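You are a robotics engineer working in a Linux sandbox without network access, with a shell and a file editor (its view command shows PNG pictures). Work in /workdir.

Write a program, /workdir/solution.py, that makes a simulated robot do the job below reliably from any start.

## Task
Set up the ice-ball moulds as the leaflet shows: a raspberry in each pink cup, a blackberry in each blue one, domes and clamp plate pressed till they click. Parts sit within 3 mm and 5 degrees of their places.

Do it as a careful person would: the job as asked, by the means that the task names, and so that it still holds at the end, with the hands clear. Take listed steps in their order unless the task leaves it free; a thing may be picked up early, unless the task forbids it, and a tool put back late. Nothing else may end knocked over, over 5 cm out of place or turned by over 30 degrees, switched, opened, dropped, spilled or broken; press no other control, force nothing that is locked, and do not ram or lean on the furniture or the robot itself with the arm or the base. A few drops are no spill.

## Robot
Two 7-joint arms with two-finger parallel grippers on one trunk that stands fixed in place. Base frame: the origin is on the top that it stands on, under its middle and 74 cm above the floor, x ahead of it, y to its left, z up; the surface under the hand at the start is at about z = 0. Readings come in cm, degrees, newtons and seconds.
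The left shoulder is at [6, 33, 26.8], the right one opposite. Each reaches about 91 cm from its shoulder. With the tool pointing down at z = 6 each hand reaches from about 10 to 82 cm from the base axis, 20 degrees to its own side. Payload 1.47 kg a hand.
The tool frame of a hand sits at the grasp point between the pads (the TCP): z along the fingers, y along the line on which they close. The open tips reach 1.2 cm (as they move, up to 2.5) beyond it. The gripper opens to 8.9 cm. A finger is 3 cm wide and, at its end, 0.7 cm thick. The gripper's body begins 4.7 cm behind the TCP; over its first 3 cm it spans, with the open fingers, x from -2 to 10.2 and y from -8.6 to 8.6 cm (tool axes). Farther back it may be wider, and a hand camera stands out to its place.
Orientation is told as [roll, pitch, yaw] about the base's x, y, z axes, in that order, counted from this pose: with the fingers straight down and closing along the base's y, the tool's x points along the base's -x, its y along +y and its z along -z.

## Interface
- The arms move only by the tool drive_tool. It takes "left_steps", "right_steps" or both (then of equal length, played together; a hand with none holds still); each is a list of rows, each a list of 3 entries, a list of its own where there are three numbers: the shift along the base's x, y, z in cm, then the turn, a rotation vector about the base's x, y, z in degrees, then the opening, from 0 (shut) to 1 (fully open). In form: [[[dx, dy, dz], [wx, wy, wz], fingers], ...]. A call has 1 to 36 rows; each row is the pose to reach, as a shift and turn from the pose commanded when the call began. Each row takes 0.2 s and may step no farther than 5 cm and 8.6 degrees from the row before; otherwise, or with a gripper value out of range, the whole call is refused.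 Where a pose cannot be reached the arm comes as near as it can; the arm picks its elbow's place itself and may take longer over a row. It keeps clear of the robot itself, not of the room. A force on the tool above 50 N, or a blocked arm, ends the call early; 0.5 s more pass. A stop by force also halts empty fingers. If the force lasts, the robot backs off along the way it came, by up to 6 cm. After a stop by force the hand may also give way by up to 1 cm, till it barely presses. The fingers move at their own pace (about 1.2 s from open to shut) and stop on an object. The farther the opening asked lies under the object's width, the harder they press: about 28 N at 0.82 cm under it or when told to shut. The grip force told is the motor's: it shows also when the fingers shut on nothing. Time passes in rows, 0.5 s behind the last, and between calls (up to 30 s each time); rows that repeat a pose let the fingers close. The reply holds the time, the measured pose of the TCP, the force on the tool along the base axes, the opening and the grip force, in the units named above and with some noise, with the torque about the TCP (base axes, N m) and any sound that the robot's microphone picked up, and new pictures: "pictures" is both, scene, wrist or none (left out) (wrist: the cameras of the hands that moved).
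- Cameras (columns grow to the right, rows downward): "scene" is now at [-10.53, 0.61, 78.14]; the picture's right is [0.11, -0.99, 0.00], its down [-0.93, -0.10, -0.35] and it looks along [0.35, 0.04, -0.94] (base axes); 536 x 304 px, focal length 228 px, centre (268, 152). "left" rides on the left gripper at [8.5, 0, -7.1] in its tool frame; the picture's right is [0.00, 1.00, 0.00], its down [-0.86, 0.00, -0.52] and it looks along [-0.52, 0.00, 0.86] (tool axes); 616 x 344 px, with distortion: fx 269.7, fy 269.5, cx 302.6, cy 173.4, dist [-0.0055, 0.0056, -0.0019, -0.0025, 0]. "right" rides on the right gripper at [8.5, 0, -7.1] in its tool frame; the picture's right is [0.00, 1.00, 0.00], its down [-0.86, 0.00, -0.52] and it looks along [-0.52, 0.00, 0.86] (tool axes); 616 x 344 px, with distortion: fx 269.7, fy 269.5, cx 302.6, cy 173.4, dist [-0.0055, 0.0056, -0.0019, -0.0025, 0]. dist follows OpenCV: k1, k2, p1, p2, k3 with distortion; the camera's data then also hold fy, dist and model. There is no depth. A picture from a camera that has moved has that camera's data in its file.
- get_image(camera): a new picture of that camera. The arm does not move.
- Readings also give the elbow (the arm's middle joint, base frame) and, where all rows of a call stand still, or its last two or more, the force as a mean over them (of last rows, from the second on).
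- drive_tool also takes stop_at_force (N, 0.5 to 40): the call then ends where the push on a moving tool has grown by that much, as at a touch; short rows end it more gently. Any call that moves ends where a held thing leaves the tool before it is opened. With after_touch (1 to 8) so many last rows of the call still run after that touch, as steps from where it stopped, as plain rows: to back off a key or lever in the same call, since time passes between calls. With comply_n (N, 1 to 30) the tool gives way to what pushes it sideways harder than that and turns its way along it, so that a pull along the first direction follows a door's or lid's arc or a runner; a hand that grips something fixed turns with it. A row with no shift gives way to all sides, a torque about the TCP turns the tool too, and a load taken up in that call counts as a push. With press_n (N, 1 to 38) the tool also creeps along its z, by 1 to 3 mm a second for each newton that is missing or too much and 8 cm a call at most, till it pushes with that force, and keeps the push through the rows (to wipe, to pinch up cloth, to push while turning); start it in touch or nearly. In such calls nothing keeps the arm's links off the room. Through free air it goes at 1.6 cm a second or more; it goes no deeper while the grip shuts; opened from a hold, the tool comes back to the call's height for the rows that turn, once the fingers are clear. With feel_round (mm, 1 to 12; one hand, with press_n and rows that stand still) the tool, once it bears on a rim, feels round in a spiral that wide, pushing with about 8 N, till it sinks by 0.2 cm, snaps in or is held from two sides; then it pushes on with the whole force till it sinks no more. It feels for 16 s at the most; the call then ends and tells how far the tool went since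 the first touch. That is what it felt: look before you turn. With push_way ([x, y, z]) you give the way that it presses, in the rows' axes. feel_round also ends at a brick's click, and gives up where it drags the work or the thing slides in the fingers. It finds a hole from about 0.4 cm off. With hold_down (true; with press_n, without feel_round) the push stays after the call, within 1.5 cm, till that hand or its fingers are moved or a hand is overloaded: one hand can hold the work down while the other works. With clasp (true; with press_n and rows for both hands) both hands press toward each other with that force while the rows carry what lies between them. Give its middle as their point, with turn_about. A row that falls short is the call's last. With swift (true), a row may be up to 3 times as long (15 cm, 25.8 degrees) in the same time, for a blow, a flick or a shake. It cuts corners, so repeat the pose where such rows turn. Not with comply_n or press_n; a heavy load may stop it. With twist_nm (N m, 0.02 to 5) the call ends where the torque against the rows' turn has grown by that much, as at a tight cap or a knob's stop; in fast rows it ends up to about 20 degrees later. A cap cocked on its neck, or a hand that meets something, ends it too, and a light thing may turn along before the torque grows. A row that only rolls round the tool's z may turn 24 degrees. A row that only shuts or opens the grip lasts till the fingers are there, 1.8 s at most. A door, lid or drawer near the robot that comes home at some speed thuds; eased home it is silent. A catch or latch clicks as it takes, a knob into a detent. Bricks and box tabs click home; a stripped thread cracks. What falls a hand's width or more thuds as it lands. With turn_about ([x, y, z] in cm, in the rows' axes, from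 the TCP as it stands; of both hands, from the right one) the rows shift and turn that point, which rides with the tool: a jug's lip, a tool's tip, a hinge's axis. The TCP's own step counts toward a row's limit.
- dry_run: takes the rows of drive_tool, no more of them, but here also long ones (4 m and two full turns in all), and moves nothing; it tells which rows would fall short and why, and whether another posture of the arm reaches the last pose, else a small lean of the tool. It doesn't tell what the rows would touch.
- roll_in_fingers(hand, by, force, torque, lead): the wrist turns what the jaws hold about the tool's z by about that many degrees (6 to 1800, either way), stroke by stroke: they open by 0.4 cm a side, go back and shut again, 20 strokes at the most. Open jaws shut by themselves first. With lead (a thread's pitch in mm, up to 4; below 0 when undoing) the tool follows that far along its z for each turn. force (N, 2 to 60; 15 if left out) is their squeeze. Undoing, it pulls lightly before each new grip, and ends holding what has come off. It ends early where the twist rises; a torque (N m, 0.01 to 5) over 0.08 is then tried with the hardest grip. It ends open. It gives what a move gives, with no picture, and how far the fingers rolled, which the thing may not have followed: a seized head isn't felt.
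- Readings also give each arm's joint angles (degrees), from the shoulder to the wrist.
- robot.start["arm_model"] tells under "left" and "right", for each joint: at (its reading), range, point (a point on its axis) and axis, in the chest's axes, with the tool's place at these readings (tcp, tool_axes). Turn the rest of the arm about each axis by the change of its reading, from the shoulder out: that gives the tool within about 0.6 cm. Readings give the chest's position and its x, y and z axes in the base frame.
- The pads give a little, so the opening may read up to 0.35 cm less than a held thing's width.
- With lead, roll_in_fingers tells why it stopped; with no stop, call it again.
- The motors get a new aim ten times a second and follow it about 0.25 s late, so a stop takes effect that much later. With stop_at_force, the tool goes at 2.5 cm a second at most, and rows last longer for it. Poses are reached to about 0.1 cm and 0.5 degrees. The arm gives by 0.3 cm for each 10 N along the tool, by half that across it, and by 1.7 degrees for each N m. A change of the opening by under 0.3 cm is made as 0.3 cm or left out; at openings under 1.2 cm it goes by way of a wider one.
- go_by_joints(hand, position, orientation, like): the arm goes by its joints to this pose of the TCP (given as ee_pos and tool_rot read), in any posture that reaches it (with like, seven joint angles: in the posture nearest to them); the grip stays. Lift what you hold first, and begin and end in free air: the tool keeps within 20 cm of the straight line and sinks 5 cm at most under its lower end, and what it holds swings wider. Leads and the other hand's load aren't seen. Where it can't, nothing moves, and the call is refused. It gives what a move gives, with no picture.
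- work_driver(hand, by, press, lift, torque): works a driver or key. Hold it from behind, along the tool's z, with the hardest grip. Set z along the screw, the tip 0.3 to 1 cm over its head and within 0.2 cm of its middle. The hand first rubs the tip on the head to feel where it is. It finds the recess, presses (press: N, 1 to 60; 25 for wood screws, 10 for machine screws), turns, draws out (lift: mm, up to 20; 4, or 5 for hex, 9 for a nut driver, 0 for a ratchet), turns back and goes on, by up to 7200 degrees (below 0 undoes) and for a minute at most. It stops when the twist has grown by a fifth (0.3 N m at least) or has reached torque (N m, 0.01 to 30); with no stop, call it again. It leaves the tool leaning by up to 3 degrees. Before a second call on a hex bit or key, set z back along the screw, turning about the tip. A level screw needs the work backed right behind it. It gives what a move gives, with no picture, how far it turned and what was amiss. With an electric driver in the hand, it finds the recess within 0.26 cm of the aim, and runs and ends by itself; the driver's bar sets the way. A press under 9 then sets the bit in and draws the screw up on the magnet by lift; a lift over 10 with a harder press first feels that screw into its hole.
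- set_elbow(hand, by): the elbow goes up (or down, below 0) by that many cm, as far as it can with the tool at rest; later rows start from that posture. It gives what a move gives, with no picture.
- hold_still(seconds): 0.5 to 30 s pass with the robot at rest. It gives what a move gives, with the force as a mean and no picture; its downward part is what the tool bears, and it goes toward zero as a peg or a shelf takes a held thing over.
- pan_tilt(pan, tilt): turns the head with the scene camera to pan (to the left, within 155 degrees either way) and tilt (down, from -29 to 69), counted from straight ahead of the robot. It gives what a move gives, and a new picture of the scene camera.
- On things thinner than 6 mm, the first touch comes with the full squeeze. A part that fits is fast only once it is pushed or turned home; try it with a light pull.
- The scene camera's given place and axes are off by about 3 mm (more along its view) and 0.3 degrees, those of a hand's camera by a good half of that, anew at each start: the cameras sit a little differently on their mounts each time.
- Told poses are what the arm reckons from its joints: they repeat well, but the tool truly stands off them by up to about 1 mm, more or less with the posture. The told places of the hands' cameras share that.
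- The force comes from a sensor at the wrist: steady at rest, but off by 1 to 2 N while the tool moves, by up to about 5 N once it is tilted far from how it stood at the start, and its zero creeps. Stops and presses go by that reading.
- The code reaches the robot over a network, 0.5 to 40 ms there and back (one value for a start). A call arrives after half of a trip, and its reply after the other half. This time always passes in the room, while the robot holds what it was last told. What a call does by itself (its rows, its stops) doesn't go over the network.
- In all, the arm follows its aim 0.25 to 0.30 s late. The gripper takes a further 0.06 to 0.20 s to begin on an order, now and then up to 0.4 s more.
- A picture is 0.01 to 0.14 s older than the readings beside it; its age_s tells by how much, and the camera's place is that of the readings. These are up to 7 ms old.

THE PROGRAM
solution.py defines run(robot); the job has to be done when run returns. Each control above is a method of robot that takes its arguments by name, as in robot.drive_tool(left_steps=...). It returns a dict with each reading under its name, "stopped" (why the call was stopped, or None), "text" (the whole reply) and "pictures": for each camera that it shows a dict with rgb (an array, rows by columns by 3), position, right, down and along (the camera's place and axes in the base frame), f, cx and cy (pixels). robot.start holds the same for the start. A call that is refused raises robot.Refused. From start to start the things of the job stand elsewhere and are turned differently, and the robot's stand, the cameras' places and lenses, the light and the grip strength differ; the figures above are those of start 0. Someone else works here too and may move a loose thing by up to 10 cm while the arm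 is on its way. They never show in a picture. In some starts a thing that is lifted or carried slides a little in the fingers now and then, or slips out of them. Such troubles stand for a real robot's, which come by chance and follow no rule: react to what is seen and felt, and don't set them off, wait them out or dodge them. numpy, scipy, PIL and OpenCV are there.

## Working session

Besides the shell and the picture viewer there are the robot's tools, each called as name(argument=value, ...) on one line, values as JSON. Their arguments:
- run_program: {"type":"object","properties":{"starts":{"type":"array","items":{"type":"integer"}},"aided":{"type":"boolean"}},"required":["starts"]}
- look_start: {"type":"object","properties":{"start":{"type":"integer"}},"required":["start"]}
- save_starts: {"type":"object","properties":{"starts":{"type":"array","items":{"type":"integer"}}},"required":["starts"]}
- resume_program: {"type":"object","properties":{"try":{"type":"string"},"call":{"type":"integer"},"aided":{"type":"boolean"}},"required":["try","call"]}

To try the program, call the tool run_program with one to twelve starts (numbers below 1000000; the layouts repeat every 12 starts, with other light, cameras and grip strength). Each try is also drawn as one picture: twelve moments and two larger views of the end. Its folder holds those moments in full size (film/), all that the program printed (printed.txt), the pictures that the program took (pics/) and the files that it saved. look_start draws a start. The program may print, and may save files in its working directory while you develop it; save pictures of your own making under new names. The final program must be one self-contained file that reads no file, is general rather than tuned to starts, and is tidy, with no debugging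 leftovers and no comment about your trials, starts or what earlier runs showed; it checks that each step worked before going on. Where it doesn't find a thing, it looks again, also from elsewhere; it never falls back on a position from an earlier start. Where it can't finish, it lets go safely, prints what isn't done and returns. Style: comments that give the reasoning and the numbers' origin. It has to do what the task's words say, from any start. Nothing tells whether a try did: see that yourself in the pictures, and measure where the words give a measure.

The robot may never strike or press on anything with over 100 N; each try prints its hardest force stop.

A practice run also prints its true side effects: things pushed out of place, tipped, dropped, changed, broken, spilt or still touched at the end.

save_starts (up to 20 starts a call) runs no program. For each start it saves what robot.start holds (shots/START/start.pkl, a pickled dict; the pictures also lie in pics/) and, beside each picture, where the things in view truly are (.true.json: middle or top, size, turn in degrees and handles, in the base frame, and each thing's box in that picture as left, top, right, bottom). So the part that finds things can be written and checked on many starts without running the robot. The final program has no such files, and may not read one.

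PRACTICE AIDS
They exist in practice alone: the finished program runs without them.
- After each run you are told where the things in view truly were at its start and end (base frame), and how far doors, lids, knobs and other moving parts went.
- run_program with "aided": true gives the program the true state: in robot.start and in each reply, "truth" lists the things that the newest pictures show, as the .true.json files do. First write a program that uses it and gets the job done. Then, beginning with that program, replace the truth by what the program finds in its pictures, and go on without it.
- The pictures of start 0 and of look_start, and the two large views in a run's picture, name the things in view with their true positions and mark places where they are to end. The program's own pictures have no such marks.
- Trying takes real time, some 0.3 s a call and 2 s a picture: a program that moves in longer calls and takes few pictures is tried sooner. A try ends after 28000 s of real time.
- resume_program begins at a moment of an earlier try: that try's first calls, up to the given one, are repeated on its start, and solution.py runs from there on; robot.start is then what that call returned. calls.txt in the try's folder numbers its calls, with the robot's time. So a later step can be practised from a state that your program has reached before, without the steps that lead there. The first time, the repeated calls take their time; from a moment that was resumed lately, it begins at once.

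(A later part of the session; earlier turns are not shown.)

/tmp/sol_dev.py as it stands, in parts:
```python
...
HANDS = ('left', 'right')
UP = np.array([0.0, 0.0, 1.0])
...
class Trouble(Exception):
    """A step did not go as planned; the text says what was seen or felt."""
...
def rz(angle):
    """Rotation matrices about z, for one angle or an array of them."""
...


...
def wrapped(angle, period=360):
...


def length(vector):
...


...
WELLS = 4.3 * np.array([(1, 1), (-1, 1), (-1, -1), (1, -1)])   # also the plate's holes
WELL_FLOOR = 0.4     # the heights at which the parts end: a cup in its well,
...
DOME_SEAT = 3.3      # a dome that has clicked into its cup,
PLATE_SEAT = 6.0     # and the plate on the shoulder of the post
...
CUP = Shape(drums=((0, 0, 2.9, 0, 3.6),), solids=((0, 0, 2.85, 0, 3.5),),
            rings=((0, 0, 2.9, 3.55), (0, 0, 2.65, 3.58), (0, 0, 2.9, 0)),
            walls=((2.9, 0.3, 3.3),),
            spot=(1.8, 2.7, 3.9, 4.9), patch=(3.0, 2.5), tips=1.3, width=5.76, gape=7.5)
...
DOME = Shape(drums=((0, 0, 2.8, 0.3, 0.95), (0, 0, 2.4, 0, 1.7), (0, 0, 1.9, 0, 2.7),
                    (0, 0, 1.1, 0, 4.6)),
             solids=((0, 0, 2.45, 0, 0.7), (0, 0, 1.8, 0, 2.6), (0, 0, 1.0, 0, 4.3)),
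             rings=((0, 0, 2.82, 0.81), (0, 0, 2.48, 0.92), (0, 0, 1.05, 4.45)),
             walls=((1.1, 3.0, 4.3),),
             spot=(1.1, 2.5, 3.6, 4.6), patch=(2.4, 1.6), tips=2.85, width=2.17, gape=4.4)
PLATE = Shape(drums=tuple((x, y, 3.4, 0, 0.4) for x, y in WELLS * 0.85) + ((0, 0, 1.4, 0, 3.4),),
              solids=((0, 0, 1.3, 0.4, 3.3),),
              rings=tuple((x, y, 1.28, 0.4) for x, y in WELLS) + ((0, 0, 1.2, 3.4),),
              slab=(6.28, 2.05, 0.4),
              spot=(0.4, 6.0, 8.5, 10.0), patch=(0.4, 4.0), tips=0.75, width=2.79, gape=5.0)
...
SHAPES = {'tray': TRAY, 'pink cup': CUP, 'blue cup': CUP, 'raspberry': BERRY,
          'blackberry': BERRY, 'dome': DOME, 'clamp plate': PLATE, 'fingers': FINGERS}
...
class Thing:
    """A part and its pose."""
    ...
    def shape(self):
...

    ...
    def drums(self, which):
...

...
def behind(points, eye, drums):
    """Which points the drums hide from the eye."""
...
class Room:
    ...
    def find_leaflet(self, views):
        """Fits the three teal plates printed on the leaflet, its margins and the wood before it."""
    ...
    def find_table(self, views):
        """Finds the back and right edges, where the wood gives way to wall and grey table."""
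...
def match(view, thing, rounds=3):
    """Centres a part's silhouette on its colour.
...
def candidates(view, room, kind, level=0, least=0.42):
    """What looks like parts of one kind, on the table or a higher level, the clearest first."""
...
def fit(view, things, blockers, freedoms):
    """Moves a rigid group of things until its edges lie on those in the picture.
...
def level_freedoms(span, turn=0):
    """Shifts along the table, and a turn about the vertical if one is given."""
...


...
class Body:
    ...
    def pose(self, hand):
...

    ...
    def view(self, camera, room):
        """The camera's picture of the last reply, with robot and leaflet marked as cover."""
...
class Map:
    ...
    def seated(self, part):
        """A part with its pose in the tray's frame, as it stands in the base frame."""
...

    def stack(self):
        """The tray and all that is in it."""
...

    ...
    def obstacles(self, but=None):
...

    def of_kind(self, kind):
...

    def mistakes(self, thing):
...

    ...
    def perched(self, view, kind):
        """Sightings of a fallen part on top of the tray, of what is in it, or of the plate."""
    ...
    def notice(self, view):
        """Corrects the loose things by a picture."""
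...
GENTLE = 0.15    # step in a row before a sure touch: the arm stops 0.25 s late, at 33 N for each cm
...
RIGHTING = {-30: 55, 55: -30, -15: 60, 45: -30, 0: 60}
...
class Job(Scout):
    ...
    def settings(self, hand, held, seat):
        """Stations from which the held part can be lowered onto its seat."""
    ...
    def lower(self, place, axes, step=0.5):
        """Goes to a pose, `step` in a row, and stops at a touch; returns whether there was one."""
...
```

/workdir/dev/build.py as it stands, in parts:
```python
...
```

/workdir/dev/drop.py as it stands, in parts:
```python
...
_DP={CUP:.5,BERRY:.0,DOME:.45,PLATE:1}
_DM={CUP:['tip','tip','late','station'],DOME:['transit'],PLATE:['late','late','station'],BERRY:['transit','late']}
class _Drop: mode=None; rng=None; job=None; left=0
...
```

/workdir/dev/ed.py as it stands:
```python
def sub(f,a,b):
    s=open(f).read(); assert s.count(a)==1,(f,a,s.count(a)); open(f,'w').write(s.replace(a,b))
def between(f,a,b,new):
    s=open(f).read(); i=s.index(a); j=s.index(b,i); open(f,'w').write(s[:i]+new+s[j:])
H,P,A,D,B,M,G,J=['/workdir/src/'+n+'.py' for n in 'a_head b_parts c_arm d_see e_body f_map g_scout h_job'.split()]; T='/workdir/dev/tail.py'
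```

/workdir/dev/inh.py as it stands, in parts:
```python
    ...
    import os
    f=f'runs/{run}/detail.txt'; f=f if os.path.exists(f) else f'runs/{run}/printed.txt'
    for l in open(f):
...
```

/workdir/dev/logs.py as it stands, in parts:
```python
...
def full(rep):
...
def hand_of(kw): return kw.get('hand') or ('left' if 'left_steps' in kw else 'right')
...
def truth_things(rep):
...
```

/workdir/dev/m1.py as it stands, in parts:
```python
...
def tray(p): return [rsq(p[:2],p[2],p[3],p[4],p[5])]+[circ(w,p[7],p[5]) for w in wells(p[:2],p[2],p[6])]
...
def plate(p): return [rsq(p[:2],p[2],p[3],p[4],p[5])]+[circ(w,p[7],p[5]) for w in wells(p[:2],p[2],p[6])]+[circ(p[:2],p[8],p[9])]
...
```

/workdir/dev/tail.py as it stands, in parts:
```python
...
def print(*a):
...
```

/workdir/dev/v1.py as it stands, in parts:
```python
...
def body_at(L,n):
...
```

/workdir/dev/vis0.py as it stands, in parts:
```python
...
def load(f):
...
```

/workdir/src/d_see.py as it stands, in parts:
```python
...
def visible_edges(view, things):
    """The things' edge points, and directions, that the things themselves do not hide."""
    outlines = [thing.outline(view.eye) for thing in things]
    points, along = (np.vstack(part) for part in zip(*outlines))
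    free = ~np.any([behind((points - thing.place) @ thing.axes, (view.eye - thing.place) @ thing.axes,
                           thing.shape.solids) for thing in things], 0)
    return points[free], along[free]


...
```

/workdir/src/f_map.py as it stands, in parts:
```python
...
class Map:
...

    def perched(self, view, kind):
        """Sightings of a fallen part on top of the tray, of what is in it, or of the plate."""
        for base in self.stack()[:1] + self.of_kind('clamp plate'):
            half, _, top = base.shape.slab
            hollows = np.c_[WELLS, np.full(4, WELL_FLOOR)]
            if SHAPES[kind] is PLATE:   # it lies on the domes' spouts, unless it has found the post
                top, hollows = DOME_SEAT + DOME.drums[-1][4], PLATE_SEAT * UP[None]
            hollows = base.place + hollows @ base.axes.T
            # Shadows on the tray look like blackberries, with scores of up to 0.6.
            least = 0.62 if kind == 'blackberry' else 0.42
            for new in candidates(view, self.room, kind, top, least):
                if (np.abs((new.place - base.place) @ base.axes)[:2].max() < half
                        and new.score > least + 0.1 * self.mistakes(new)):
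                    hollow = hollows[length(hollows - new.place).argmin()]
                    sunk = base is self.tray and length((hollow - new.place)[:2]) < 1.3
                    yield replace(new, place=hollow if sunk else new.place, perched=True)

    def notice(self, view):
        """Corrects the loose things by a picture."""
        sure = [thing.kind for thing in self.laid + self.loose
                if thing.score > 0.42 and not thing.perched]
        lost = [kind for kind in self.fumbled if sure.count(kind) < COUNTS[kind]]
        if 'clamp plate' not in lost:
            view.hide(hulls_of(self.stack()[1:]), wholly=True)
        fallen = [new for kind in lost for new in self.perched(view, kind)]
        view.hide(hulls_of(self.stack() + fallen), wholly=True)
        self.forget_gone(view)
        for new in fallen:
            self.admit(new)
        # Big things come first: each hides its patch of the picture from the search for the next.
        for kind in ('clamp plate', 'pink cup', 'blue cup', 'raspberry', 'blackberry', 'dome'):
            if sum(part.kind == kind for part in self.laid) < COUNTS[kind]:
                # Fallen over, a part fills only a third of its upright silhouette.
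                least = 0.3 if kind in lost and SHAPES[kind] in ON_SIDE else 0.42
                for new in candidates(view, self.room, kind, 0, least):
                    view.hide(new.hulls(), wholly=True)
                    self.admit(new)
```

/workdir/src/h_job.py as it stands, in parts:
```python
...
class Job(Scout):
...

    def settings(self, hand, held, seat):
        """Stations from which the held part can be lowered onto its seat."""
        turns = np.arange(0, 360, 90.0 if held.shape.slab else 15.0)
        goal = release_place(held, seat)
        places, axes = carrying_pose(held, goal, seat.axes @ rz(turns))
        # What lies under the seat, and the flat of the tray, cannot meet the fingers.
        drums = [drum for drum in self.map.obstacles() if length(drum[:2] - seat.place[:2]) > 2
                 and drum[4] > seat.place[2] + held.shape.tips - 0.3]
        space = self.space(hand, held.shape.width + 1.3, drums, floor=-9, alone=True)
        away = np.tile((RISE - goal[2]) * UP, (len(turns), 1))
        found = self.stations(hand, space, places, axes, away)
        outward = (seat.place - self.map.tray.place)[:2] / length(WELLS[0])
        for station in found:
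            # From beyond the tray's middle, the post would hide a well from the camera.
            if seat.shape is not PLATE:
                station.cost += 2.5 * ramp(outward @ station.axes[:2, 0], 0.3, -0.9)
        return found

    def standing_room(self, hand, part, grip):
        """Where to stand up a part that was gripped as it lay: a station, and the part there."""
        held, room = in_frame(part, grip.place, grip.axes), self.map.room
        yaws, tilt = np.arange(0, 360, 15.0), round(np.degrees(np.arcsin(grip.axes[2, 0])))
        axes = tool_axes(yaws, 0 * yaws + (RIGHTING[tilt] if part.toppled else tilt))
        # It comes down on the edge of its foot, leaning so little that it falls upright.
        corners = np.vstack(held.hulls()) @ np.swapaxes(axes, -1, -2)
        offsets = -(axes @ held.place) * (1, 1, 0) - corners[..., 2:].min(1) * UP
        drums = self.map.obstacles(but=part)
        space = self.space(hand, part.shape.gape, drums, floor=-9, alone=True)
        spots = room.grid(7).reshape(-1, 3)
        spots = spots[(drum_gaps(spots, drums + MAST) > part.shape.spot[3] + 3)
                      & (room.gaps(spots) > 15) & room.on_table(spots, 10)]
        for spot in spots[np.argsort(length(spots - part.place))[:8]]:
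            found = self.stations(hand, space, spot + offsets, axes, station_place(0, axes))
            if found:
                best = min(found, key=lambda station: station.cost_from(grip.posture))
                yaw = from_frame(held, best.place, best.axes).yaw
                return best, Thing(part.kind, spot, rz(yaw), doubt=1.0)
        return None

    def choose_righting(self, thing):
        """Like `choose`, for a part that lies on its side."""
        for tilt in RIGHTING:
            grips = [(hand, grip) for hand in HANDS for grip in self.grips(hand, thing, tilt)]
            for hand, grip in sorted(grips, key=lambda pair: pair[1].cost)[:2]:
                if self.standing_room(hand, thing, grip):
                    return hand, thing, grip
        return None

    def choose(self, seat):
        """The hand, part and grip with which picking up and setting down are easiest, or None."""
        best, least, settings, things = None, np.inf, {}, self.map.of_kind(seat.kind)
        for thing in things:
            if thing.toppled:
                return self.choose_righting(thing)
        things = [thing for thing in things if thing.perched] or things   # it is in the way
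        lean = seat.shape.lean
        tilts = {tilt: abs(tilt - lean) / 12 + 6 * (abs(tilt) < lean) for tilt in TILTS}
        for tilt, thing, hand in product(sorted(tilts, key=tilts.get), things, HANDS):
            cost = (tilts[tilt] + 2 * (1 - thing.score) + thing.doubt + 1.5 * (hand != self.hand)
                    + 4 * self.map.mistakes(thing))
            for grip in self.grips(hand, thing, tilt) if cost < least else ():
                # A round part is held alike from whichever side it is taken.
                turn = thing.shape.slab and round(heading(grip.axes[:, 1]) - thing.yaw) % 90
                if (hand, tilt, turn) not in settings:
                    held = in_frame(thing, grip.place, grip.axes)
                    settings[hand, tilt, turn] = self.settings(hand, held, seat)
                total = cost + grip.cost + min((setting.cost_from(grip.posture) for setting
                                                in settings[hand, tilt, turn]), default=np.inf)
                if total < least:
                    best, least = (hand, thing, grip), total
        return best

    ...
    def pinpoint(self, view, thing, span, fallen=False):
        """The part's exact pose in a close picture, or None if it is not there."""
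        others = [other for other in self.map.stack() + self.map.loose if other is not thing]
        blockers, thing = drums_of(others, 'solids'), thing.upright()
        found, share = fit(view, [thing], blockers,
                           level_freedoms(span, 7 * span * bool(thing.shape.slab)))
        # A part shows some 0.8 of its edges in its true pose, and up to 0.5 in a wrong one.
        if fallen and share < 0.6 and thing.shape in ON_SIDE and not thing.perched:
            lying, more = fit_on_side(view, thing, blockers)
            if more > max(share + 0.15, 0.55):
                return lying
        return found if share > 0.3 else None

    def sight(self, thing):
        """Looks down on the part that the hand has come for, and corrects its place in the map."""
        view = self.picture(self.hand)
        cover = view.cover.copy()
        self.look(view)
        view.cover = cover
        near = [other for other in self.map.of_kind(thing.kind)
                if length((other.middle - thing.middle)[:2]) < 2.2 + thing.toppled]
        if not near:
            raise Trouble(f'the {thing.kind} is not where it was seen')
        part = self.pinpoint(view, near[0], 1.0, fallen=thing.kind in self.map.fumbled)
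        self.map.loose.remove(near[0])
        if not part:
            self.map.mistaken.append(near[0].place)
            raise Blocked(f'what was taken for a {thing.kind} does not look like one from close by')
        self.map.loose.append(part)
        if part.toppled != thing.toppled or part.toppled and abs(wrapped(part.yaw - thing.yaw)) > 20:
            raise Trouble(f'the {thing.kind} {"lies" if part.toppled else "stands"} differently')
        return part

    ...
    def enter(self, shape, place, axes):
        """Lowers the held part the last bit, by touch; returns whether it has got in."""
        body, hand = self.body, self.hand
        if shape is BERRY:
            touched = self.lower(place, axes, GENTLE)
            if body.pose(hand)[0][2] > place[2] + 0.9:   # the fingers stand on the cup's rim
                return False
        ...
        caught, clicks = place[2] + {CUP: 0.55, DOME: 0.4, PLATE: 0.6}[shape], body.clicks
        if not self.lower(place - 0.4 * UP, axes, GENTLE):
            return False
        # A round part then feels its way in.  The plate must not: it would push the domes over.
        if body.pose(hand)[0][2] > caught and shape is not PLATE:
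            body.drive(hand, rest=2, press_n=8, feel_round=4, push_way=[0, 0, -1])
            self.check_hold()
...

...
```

```bash
cd /workdir; grep -l "passed its limit" runs/*/detail.txt; grep -h "passed its limit" runs/*/detail.txt | cut -c1-200; echo; grep -c FEEL runs/03[4-9]*/detail.txt | awk -F: '{s+=$2} END{print s}'; grep -B2 FEEL runs/03[4-9]*/detail.txt | cut -c1-190 | sed 's/runs\///; s/\/detail.txt//' | grep -v "^--" | grep -v inhand | head -70
```

```text
runs/039_start4/detail.txt
   #45 drive 8 [33.23, 12.53, 4.22] F [-1.5, 3.0, 6.7] w 5.81 stopped=stopped in row 3 (left hand): the force on the tool passed its limit at 67 N (the readings FEEL [0.04, -0.06, -0.01]

29
034_start24-   #48 drive  [23.46, 14.24, 5.0] F [-0.2, 0.1, -0.5] w 5.8 stopped=stopped in row 10 (right hand): touch; the
034_start24-     #48 gentle blue cup True over 0.87
034_start24:   #49 drive 8 [23.55, 13.73, 4.05] F [3.7, 5.9, 5.3] w 5.8 FEEL [0.02, -0.57, -0.14]
034_start28-   #69 drive  [24.71, 20.4, 5.13] F [1.1, -1.8, 0.1] w 5.8 stopped=stopped in row 9 (left hand): touch; the c
034_start28-     #69 gentle pink cup True over 1.00
034_start28:   #70 drive 8 [24.68, 20.2, 4.12] F [-0.9, -1.1, 2.7] w 5.8 stopped=stopped in row 3 (left hand): it sank and bears again, or is held from two sides FEEL [-0.1, 
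034_start28-   #279 drive  [33.24, 20.59, 9.19] F [-0.6, 0.3, 0.4] w 2.11 stopped=stopped in row 9 (left hand): touch; the c
034_start28-     #279 gentle dome True over 0.59
034_start28:   #280 drive 8 [33.35, 20.83, 9.16] F [-0.9, -1.4, -0.5] w 2.11 stopped=stopped in row 3 (left hand): it sank and bears again, or is held from two sides heard=sn
034_start29-   #33 drive  [35.64, -16.6, 5.03] F [-0.2, 0.2, -0.3] w 5.79 stopped=stopped in row 7 (left hand): touch; the c
034_start29-     #33 gentle pink cup True over 1.19
034_start29:   #34 drive 8 [35.53, -16.44, 4.04] F [-0.2, -0.2, 0.9] w 5.79 stopped=stopped in row 3 (left hand): it sank and bears again, or is held from two sides FEEL [-0.
034_start30-   #292 drive  [41.37, 15.15, 9.75] F [0.7, -0.4, 0.3] w 2.16 stopped=stopped in row 5 (left hand): touch; the c
034_start30-     #292 gentle dome True over 1.11
034_start30:   #293 drive 8 [41.52, 15.21, 8.73] F [-4.4, 1.3, 8.0] w 2.16 FEEL [0.12, 0.09, -0.01]
035_start36-   #303 drive  [15.07, 13.3, 9.38] F [-0.8, 0.9, 1.1] w 2.11 stopped=stopped in row 8 (right hand): touch; the 
035_start36-     #303 gentle dome True over 0.77
035_start36:   #304 drive 8 [14.8, 13.65, 9.31] F [-0.6, -0.1, 1.7] w 2.11 stopped=stopped in row 3 (right hand): it sank and bears again, or is held from two sides; the com 
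035_start37-   #89 drive  [28.59, -10.8, 5.27] F [0.6, 0.3, -0.2] w 5.8 stopped=stopped in row 9 (left hand): touch; the c
035_start37-     #89 gentle pink cup True over 1.13
035_start37:   #90 drive 8 [29.17, -9.99, 4.15] F [-7.9, 4.7, 10.7] w 5.8 FEEL [0.54, 0.81, -0.23]
035_start40-   #63 drive  [24.67, 20.53, 5.02] F [-0.5, -0.6, -0.4] w 5.79 stopped=stopped in row 10 (left hand): touch; the 
035_start40-     #63 gentle pink cup True over 0.80
035_start40:   #64 drive 8 [23.82, 20.99, 4.18] F [-2.1, -8.0, 8.7] w 5.79 FEEL [-0.9, 0.43, -0.02]
035_start43-   #52 drive  [34.08, -4.38, 4.63] F [-0.2, 0.3, -0.5] w 5.76 stopped=stopped in row 10 (left hand): touch; the 
035_start43-     #52 gentle blue cup True over 0.79
035_start43:   #53 drive 8 [33.78, -3.82, 3.82] F [-5.8, -5.0, 8.8] w 5.76 FEEL [-0.26, 0.62, -0.01]
035_start43-   #78 drive  [25.42, -2.08, 5.22] F [0.0, -0.2, -0.6] w 5.72 stopped=stopped in row 8 (right hand): touch; the 
035_start43-     #78 gentle pink cup True over 1.07
035_start43:   #79 drive 8 [24.86, -2.56, 4.44] F [-0.4, 1.5, 1.6] w 5.72 FEEL [-0.55, -0.51, -0.11]
035_start45-   #93 drive  [18.72, -8.84, 4.97] F [-0.5, -0.7, -0.5] w 5.77 stopped=stopped in row 10 (right hand): touch; the
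035_start45-     #93 gentle pink cup True over 0.78
035_start45:   #94 drive 8 [18.51, -8.84, 4.14] F [-2.1, -6.6, 9.3] w 5.77 FEEL [-0.28, -0.03, -0.03]
037_start50-   #41 drive  [28.49, 9.17, 4.64] F [-0.4, 0.4, -0.5] w 5.81 stopped=stopped in row 10 (left hand): touch; the 
037_start50-     #41 gentle blue cup True over 0.78
037_start50:   #42 drive 8 [28.61, 8.9, 3.76] F [3.3, 3.7, 5.4] w 5.75 FEEL [0.08, -0.23, -0.05]
037_start52-   #284 drive  [33.32, 20.51, 9.5] F [-0.3, 0.2, 1.1] w 2.13 stopped=stopped in row 8 (left hand): touch; the c
037_start52-     #284 gentle dome True over 0.81
037_start52:   #285 drive 8 [33.21, 20.55, 9.39] F [1.2, -1.4, 4.7] w 2.13 FEEL [-0.15, 0.08, -0.09]
037_start52-   #289 drive  [33.3, 20.35, 9.41] F [-0.4, 0.3, 1.2] w 2.13 stopped=stopped in row 8 (left hand): touch; the c
037_start52-     #289 gentle dome True over 0.72
037_start52:   #290 drive 8 [33.14, 20.32, 9.27] F [-0.1, -1.6, 9.1] w 2.13 FEEL [-0.2, -0.01, -0.11]
037_start52-   #294 drive  [33.29, 20.18, 9.31] F [0.0, 0.0, 1.2] w 2.13 stopped=stopped in row 9 (left hand): touch; the c
037_start52-     #294 gentle dome True over 0.62
037_start52:   #295 drive 8 [33.15, 20.15, 9.17] F [0.4, -3.8, 6.7] w 2.13 FEEL [-0.21, -0.01, -0.11]
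037_start53-   #52 drive  [29.63, -10.7, 4.58] F [-0.5, 1.0, -0.4] w 5.71 stopped=stopped in row 9 (left hand): touch; the c
037_start53-     #52 gentle blue cup True over 0.77
037_start53:   #53 drive 8 [29.68, -10.62, 3.79] F [0.2, 0.8, 0.5] w 5.71 stopped=stopped in row 3 (left hand): it sank and bears again, or is held from two sides FEEL [0.03,
037_start55-   #80 drive  [25.75, -2.53, 5.06] F [-0.5, 0.0, 0.6] w 5.72 stopped=stopped in row 9 (right hand): touch; the 
037_start55-     #80 gentle pink cup True over 0.90
037_start55:   #81 drive 8 [25.17, -3.32, 5.05] F [7.0, -4.8, 11.0] w 5.72 FEEL [-0.56, -0.79, 0.0]
037_start57-   #124 drive  [25.39, -3.77, 4.58] F [0.5, -0.5, -0.5] w 5.78 stopped=stopped in row 10 (left hand): touch; the 
037_start57-     #124 gentle blue cup True over 0.80
037_start57:   #125 drive 8 [25.72, -3.42, 3.78] F [-0.5, 1.1, 9.6] w 5.78 FEEL [0.34, 0.35, 0.0]
037_start58-   #63 drive  [28.06, -10.59, 4.78] F [0.1, 0.4, -0.3] w 5.81 stopped=stopped in row 9 (left hand): touch; the c
037_start58-     #63 gentle pink cup True over 0.88
037_start58:   #64 drive 8 [27.95, -10.4, 3.91] F [-0.3, 0.0, 0.3] w 5.81 stopped=stopped in row 3 (left hand): it sank and bears again, or is held from two sides FEEL [-0.1,
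038_start3-   #323 drive  [35.38, -12.1, 10.11] F [-0.3, -0.1, 0.3] w 2.16 stopped=stopped in row 2 (right hand): touch; the 
038_start3-     #323 gentle dome True over 1.51
038_start3:   #324 drive 8 [35.18, -11.75, 10.71] F [0.5, -1.0, 2.8] w 0.8 stopped=stopped in row 3 (right hand): the held thing left the tool FEEL [-0.25, 0.3, 0.62]
038_start3-   #404 drive  [29.16, -17.8, 9.19] F [-0.5, -0.6, 0.4] w 2.36 stopped=stopped in row 11 (right hand): touch; the
038_start3-     #404 gentle dome True over 0.41
038_start3:   #405 drive 8 [28.78, -18.26, 8.64] F [-1.3, -0.4, 1.2] w 1.6 stopped=stopped in row 3 (right hand): it sank and bears again, or is held from two sides; the com 
038_start7-   #62 drive  [33.94, -4.41, 4.6] F [0.4, 0.5, -0.2] w 5.8 stopped=stopped in row 10 (left hand): touch; the 
038_start7-     #62 gentle blue cup True over 0.81
038_start7:   #63 drive 8 [33.84, -4.21, 3.83] F [-0.1, 0.4, 0.9] w 5.8 stopped=stopped in row 3 (left hand): it sank and bears again, or is held from two sides FEEL [-0.1, 0
038_start7-   #87 drive  [25.6, -2.53, 5.03] F [0.2, -0.3, -0.1] w 5.76 stopped=stopped in row 10 (right hand): touch; the
038_start7-     #87 gentle pink cup True over 0.75
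038_start7:   #88 drive 8 [25.31, -2.68, 4.14] F [-6.6, -1.4, 9.9] w 5.72 FEEL [-0.26, -0.13, -0.07]
038_start7-   #331 drive  [31.57, -12.94, 9.23] F [0.6, -0.8, 0.7] w 2.16 stopped=stopped in row 9 (right hand): touch; the 
```

```bash
cd /workdir; cat dev/s3.py; cat dev/v1.py; cat dev/s5.py; for r in runs/038_start* runs/039_start*; do echo $r $(grep -A12 "DROP.*clamp" $r/detail.txt | grep -m1 "choose"); done | cut -c1-200
```

```text
exec(open('dev/logs.py').read().split("if __name__=='__main__' and len")[0])
exec(open('dev/v1.py').read().split("import re")[1].split("if __name__")[0])
for run,kind,ns in (('037_start50','blackberry',(236,237,244,253,264,287)),('037_start57','pink cup',(140,141,142,153,159))):
    L=load(run); b=body_at(L,0); m=Map(); V=[b.view(c,m.room) for c in ('scene','left','right')]; m.room.find_leaflet(V); m.room.find_table(V)
    for n in ns:
        if isinstance(L[n][2],str) or not L[n][2].get('pictures'): continue
        for k in range(n+1):
            if not isinstance(L[k][2],str):
                for t,th in truth_things(L[k][2]):
                    if th.kind=='tray': m.tray=th; m.tray.place[2]=0
                    if th.kind=='clamp plate': m.loose=[th]
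        b=body_at(L,n); v=b.view(list(b.readings['pictures'])[0],m.room)
        print(run,n,[(t.place.round(1),round(t.score,2),round(t.doubt,2)) for t in m.perched(v,kind)],[t['centre'] for t,th in truth_things(L[n][2]) if th.kind==kind])
exec(open('dev/logs.py').read().split("if __name__=='__main__' and")[0])
import re
_B={}
def body_at(L,n):
    if id(L) not in _B:
        rb=Rb(); rb.start=full(L[0][2]); b=Body(rb); _B[id(L)]=(b,L)
        for h in HANDS: b.hand_view(h)
    b=_B[id(L)][0]; b.readings=full(L[n][2]); return b
def zoom(v,things,sc=3,half=(105,85),col=(0,255,0),gain=1.6):
    c=v.project(things[0].place+1.8*UP); x0,y0=np.int32(c-half)
    im=cv2.warpAffine(np.uint8(np.clip(255*(v.rgb[...,::-1]/255)**(1/gain),0,255)),np.float32([[sc,0,-sc*x0+(sc-1)/2],[0,sc,-sc*y0+(sc-1)/2]]),(2*half[0]*sc,2*half[1]*sc),flags=cv2.INTER_CUBIC)
    for th in things:
        P,_=visible_edges(v,[th])
        for u in v.project(P[v.shows(P)]): cv2.circle(im,tuple(np.int32((u-(x0,y0)+.5)*sc)),1,col,-1)
    return im
def true_near_tool(L,n,b,h,kind=None):
    T=[(t,th) for t,th in truth_things(L[n][2]) if th.kind!='tray' and (kind is None or kind in th.kind)]
    return min(T,key=lambda x:length(x[1].place-b.pose(h)[0]))
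if __name__=='__main__' and len(sys.argv)>1:
    ims=[]
    for a in sys.argv[1:]:
        run,ns=a.split(':'); L=load(run)
        for n in map(int,ns.split(',')):
            b=body_at(L,n); h=hand_of(L[n][1]); v=b.view(h,Room()); t,th=true_near_tool(L,n,b,h); print(t)
            ims.append(zoom(v,[th]))
    mont(ims,'view/a.png',3,0.85)
exec(open('dev/v1.py').read().split("if __name__=='__main__' and len(sys.argv)>1")[0])
ims=[]; cnt={}
for run in ['038_start%d'%k for k in (0,1,2,3,4,6)]:
    L=load(run); b=body_at(L,0); m=Map(); V=[b.view(c,m.room) for c in ('scene','left','right')]; m.room.find_leaflet(V); m.room.find_table(V)
    for n,(name,kw,r) in enumerate(L):
        if isinstance(r,str) or kw.get('pictures')!='wrist': continue
        h=hand_of(kw); w=r[h+'_gripper_width']
        if not(abs(w-4.4)<.15 or abs(w-7.5)<.15) or not 11<r[h+'_ee_pos'][2]<16.5: continue
        b=body_at(L,n); P,A=b.pose(h); aim=P-A[:,2]*(P[2]-3)/A[2,2]
        c=[(t,th) for t,th in truth_things(r) if th.shape in(CUP,DOME) and length((th.place-aim)[:2])<3.5 and t['centre'][2]<3]
        if not c: continue
        t,th=c[0]; lying=t.get('tilt',0)>60; key=(run,th.kind[-3:],lying); cnt[key]=cnt.get(key,0)+1
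        if cnt[key]>(4 if lying else 1): continue
        v=b.view(h,m.room); C=[x for x in candidates(v,m.room,th.kind) if length((x.place-th.place)[:2])<3.5]
        if not C: print(run,n,th.kind,lying,'no candidate'); continue
        t0=time.time(); up,sh=fit(v,[C[0]],[],level_freedoms(1.0)); ms=match(v,up,0)
        G=sorted(filter(None,[match(v,C[0].on_side(y)) for y in range(0,360,15)]),key=lambda x:-x.score)
        F=[fit(v,[g],[],level_freedoms(0.8,10)) for g in G]; k=int(np.argmax([f[1] for f in F])); f,s2=F[k]; m2=match(v,f,0)
        far=max([x[1] for x in F if abs(wrapped(x[0].yaw-f.yaw))>40])
        print(run[4:],n,th.kind[-4:],'LYING' if lying else 'up   ',f'upright {sh:.2f}/{ms.score if ms else 0:.2f} side {s2:.2f}/{m2.score if m2 else 0:.2f} rank {k} next {far:.2f} yaw {wrapped(f.yaw):.0f} err',(f.place+f.axes[:,2]*t['size'][2]/2-t['centre']).round(1) if lying else '',f'{time.time()-t0:.0f}s')
        if lying and cnt[key] in(1,3): ims.append(zoom(v,[f],sc=2,half=(75,65),gain=1.1))
mont(ims,'view/a.png',4,1)
runs/038_start0
runs/038_start1
runs/038_start2
runs/038_start3
runs/038_start4
runs/038_start5 #426 choose right [ 29.7 -16.5 6. ] score 1.00 cost 1.2 tilt 0 [ 35. -34. -0. 155. -0. 59. -11.] err [-2.81 2.59 -1.9 ] yaw 21.5
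runs/038_start6
runs/038_start7 #464 choose right [ 36.6 -27.7 0. ] score 0.72 cost 0.6 tilt 0 [ 10. -22. 0. 157. -0. 45. -13.] err [-0.16 -0.05 0. ] yaw -3.5
runs/039_start1
runs/039_start2 #459 choose right [36.6 -1.6 7.9] score 0.68 cost 1.3 tilt 0 [ 93. -6. -46. 126. -5. 59. 61.] err [1. 0.26 5.1 ] yaw 8.8 TILT 29
runs/039_start4
runs/039_start6 #448 choose left [35.4 14.4 6. ] score 0.65 cost 1.0 tilt 0 [ 32. -21. -0. 145. -0. 56. 89.] err [-0.05 0.01 -0.1 ] yaw 4.2
```

```bash
cd /workdir; cat > dev/s7.py <<'EOF'
exec(open('dev/v1.py').read().split("if __name__=='__main__' and len(sys.argv)>1")[0])
for run,ns in (('039_start6',(448,451,454,457,460,463,464)),('038_start5',range(426,440)),('039_start2',range(459,470))):
    L=load(run); b=body_at(L,0); m=Map(); V=[b.view(c,m.room) for c in ('scene','left','right')]; m.room.find_leaflet(V); m.room.find_table(V)
    for n in ns:
        if isinstance(L[n][2],str) or not L[n][2].get('pictures'): continue
        for k in range(n+1):
            if not isinstance(L[k][2],str):
                for t,th in truth_things(L[k][2]):
                    if th.kind=='tray': m.tray=th; m.tray.place[2]=0
        b=body_at(L,n); v=b.view(list(b.readings['pictures'])[0],m.room)
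        seat=Thing('clamp plate',m.tray.place+6.1*UP,m.tray.axes); s=match(v,seat,0); C=candidates(v,m.room,'clamp plate',7.9)
        f=lambda t:round(fit(v,[t],[],level_freedoms(1,7))[1],2)
        print(run,n,'seat',s and (round(s.score,2),f(seat)),'top',[(t.place.round(1),round(t.score,2),round(t.doubt,2),f(t)) for t in C[:1]],[(t['centre'],t.get('tilt')) for t,th in truth_things(L[n][2]) if th.kind=='clamp plate'])
EOF
python3 dev/s7.py 2>&1 | cut -c1-220
```

```text
039_start6 448 seat (np.float32(0.8), np.float32(0.64)) top [(array([35.8, 14.8,  7.9]), np.float32(0.65), np.float64(0.26), np.float32(0.26))] [([35.4, 14.4, 7.8], 0)]
039_start6 451 seat (np.float32(0.8), np.float32(0.82)) top [(array([35.7, 14.8,  7.9]), np.float32(0.7), np.float64(0.28), np.float32(0.41))] [([35.4, 14.4, 7.8], 0)]
039_start6 454 seat (np.float32(0.81), np.float32(0.69)) top [(array([35.7, 14.9,  7.9]), np.float32(0.66), np.float64(0.87), np.float32(0.37))] [([35.4, 14.4, 7.8], 0)]
039_start6 457 seat (np.float32(0.7), np.float32(0.94)) top [(array([34.9, 14.3,  7.9]), np.float32(0.71), np.float64(1.56), np.float32(0.9))] [([35.4, 14.4, 7.8], 0)]
039_start6 460 seat (np.float32(0.81), np.float32(0.85)) top [(array([35.9, 13.9,  7.9]), np.float32(0.73), np.float64(0.31), np.float32(0.51))] [([35.4, 14.4, 7.8], 0)]
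039_start6 463 seat (np.float32(0.82), np.float32(0.92)) top [(array([35.5, 13.4,  7.9]), np.float32(0.74), np.float64(0.33), np.float32(0.57))] [([35.4, 14.4, 7.8], 0)]
039_start6 464 seat (np.float32(0.75), np.float32(0.88)) top [(array([34.9, 14.4,  7.9]), np.float32(0.79), np.float64(1.39), np.float32(0.86))] [([35.4, 14.4, 7.8], 0)]
038_start5 426 seat (np.float32(0.22), np.float32(0.39)) top [(array([ 32.2, -19.2,   7.9]), np.float32(0.74), np.float64(0.21), np.float32(0.9))] [([32.5, -19.1, 9.6], 0)]
038_start5 429 seat (np.float32(0.21), np.float32(0.35)) top [(array([ 32.4, -19.3,   7.9]), np.float32(0.72), np.float64(0.34), np.float32(0.86))] [([32.5, -19.1, 9.6], 0)]
038_start5 439 seat (np.float32(0.22), np.float32(0.28)) top [(array([ 32.6, -19.1,   7.9]), np.float32(0.83), np.float64(0.64), np.float32(0.81))] [([32.6, -19.2, 9.6], 0)]
039_start2 459 seat (np.float32(0.01), np.float32(0.42)) top [(array([36.6, -1.6,  7.9]), np.float32(0.68), np.float64(0.29), np.float32(0.31))] [([35.6, -1.9, 4.5], 29)]
039_start2 462 seat (np.float32(0.02), np.float32(0.42)) top [(array([35.9, -1.6,  7.9]), np.float32(0.61), np.float64(0.29), np.float32(0.22))] [([35.6, -1.9, 4.5], 29)]
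039_start2 463 seat (np.float32(0.01), np.float32(0.72)) top [(array([31.9, -1.5,  7.9]), np.float32(0.47), np.float64(1.4), np.float32(0.57))] [([35.6, -1.9, 4.5], 29)]
039_start2 466 seat (np.float32(0.02), np.float32(0.44)) top [(array([35.4, -1.9,  7.9]), np.float32(0.59), np.float64(0.57), np.float32(0.23))] [([35.6, -1.9, 4.5], 29)]
039_start2 469 seat (np.float32(0.02), np.float32(0.43)) top [(array([35.6, -1.8,  7.9]), np.float32(0.6), np.float64(0.24), np.float32(0.3))] [([35.6, -1.9, 4.5], 29)]
```

```bash
cd /workdir; cat > dev/s8.py <<'EOF'
exec(open('dev/logs.py').read().split("if __name__=='__main__' and len")[0])
import glob,os
for d in sorted(glob.glob('runs/02[1-9]_*')+glob.glob('runs/03[457]_*')):
    if not os.path.exists(d+'/log.pkl'): continue
    try: L=pickle.load(open(d+'/log.pkl','rb'))
    except Exception as e: continue
    tray=None; grip=None
    for n,(name,kw,r) in enumerate(L):
        if isinstance(r,str): continue
        for t in r.get('truth',[]):
            if 'tray' in t['name']: tray=np.array(t['centre'])
        h=hand_of(kw)
        if name=='drive_tool' and kw.get(h+'_steps') and r[h+'_finger_force']>0.6 and np.abs(kw[h+'_steps'][-1][0]).max()<.01 and not kw.get('pictures') and 'press_n' not in kw and r[h+'_ee_pos'][2]<7:
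            grip=(n,np.array(r[h+'_ee_pos']),r['time_s'],r[h+'_gripper_width'])
        if 'left the tool' in str(r.get('stopped')) and grip:
            p=np.array(r[h+'_ee_pos'])
            print(d[5:],n,name[:5],'w',grip[3],'calls since',n-grip[0],f"t+{r['time_s']-grip[2]:.1f} from source {length((p-grip[1])[:2]):.0f} to tray {length((p-tray)[:2]):.0f} z {p[2]:.0f}")
EOF
python3 dev/s8.py 2>&1 | cut -c1-220
```

```text
021_start0 350 go_by w 2.79 calls since 3 t+3.5 from source 0 to tray 40 z 13
021_start5 264 drive w 2.33 calls since 0 t+0.0 from source 0 to tray 39 z 4
021_start9 548 drive w 2.8 calls since 2 t+3.0 from source 0 to tray 47 z 12
024_start14 20 drive w 5.71 calls since 1 t+1.3 from source 2 to tray 29 z 10
024_start16 65 drive w 5.81 calls since 1 t+2.2 from source 2 to tray 18 z 13
034_start26 189 go_by w 2.07 calls since 5 t+7.6 from source 18 to tray 22 z 22
034_start29 46 drive w 5.76 calls since 1 t+1.7 from source 0 to tray 15 z 11
035_start39 226 drive w 2.12 calls since 0 t+0.0 from source 0 to tray 46 z 4
035_start43 91 drive w 5.8 calls since 1 t+2.1 from source 2 to tray 35 z 13
037_start49 348 drive w 2.81 calls since 1 t+1.3 from source 0 to tray 41 z 9
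037_start57 67 go_by w 5.81 calls since 12 t+11.4 from source 46 to tray 6 z 13
037_start57 138 go_by w 5.78 calls since 2 t+4.3 from source 10 to tray 8 z 15
037_start58 348 go_by w 2.81 calls since 2 t+3.8 from source 27 to tray 19 z 13
```

```bash
cd /workdir; cat > /tmp/e.py <<'EOF'
exec(open('/workdir/dev/ed.py').read())
between(M,'''    def perched(self, view, kind):''','''    def notice(self, view):''','''    def perched(self, view, kind):
        """Sightings of a fallen part on top of the tray, of what is in it, or of the plate."""
        if SHAPES[kind] is PLATE:   # it may have found the post; if not, it lies on the spouts
            on_post = match(view, self.seated(Thing(kind, PLATE_SEAT * UP, perched=True)), 0)
            if on_post and on_post.score > 0.6:
                return [on_post]
        found = []
        for base in self.stack()[:1] + self.of_kind('clamp plate'):
            half, _, top = base.shape.slab
            top = DOME_SEAT + DOME.drums[-1][4] if SHAPES[kind] is PLATE else top
            wells = base.place + np.c_[WELLS, np.full(4, WELL_FLOOR)] @ base.axes.T
            # Shadows on the tray look like blackberries, with scores of up to 0.6.
            least = 0.62 if kind == 'blackberry' else 0.42
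            for new in candidates(view, self.room, kind, top, least):
                if (np.abs((new.place - base.place) @ base.axes)[:2].max() < half
                        and new.score > least + 0.1 * self.mistakes(new)):
                    well = wells[length(wells - new.place).argmin()]
                    sunk = base is self.tray and length(well - new.place) < 1.7
                    found.append(replace(new, place=well if sunk else new.place, perched=True))
        return found

''')
sub(J,'''    def settings(self, hand, held, seat):
        """Stations from which the held part can be lowered onto its seat."""''','''    def settings(self, hand, held, seat, but=None):
        """Stations from which the held part can be lowered onto its seat."""''')
sub(J,'''drums = [drum for drum in self.map.obstacles() if length(drum[:2] - seat.place[:2]) > 2''','''drums = [drum for drum in self.map.obstacles(but) if length(drum[:2] - seat.place[:2]) > 2''')
sub(J,'''self.settings(hand, held, seat)
                total''','''self.settings(hand, held, seat, but=thing)
                total''')
sub(J,'''return best, Thing(part.kind, spot, rz(yaw), doubt=1.0)''','''return best, Thing(part.kind, spot, rz(yaw), score=0.4, doubt=1.0)''')
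sub(J,'''        for tilt in RIGHTING:
            grips = [(hand, grip) for hand in HANDS for grip in self.grips(hand, thing, tilt)]
''','''        for tilt, end in RIGHTING.items():
            if thing.shape.roll - abs(end - tilt) > 45:   # let go at such a lean, it falls back
                break
            grips = [(hand, grip) for hand in HANDS for grip in self.grips(hand, thing, tilt)]
''')
sub(J,'''if more > max(share + 0.15, 0.55):''','''if more > max(share + 0.08, 0.47):''')
sub(J,'''        if not self.lower(place - 0.4 * UP, axes, GENTLE):
            return False
''','''        for _ in range(1 + (shape is CUP)):   # a cup that only brushed the rim then goes on
            if not self.lower(place - 0.4 * UP, axes, GENTLE):
                return False
            if body.pose(hand)[0][2] < caught:
                return True
''')
sub(J,'''        if body.pose(hand)[0][2] > caught and shape is not PLATE:
''','''        if shape is not PLATE:
''')
sub(J,'''        if part.toppled != thing.toppled or part.toppled and abs(wrapped(part.yaw - thing.yaw)) > 20:
            raise Trouble(f'the {thing.kind} {"lies" if part.toppled else "stands"} differently')
''','''        if part.toppled != thing.toppled or part.toppled * abs(wrapped(part.yaw - thing.yaw)) > 20:
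            raise Trouble(f'the {thing.kind} {"lies" if part.toppled else "stands"} differently')
''')
sub(D,'''    free = ~np.any([behind((points - thing.place) @ thing.axes, (view.eye - thing.place) @ thing.axes,
                           thing.shape.solids) for thing in things], 0)
    return points[free], along[free]
''','''    hidden = np.any([behind(*((at - thing.place) @ thing.axes for at in (points, view.eye)),
                            thing.shape.solids) for thing in things], 0)
    return points[~hidden], along[~hidden]
''')
EOF
python3 /tmp/e.py; awk 'length>100{print FILENAME": "FNR}' src/*.py; python3 dev/s3.py | cut -c1-200
```

```text
037_start50 236 [] [[28.7, 8.9, 2.3]]
037_start50 237 [] [[28.7, 8.9, 2.3]]
037_start50 244 [(array([ 40.2, -41. ,   0.4]), np.float32(0.79), np.float64(0.56))] [[28.7, 8.9, 2.3], [39.6, -41.8, 1.1]]
037_start50 253 [(array([ 39.5, -41.6,   0.4]), np.float32(0.85), np.float64(0.32))] [[28.7, 8.9, 2.3], [39.6, -41.8, 1.1]]
037_start50 264 [(array([ 40. , -41.6,   0.4]), np.float32(0.79), np.float64(0.39))] [[39.6, -41.8, 1.1]]
037_start50 287 [] [[28.7, 8.9, 2.3], [39.6, -41.8, 1.1]]
037_start57 140 [(array([19.8, -3.4,  1.5]), np.float32(0.79), np.float64(0.23)), (array([ 30.9, -10.3,   0.4]), np.float32(0.7), np.float64(0.27))] [[30.9, -10.3, 2.2], [19.7, -3.7, 3.4]]
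037_start57 141 [] [[30.9, -10.3, 2.2], [19.7, -3.7, 3.4]]
```

```bash
cd /workdir; sed -i "s/^_DP=.*/_DP={CUP:.1,BERRY:.15,DOME:.25,PLATE:1}/; s/PLATE:\['late','late','station'\]/PLATE:['late','station','station','hover']/" dev/drop.py; python3 dev/build.py tail drop
```

```text
2134 lines
```

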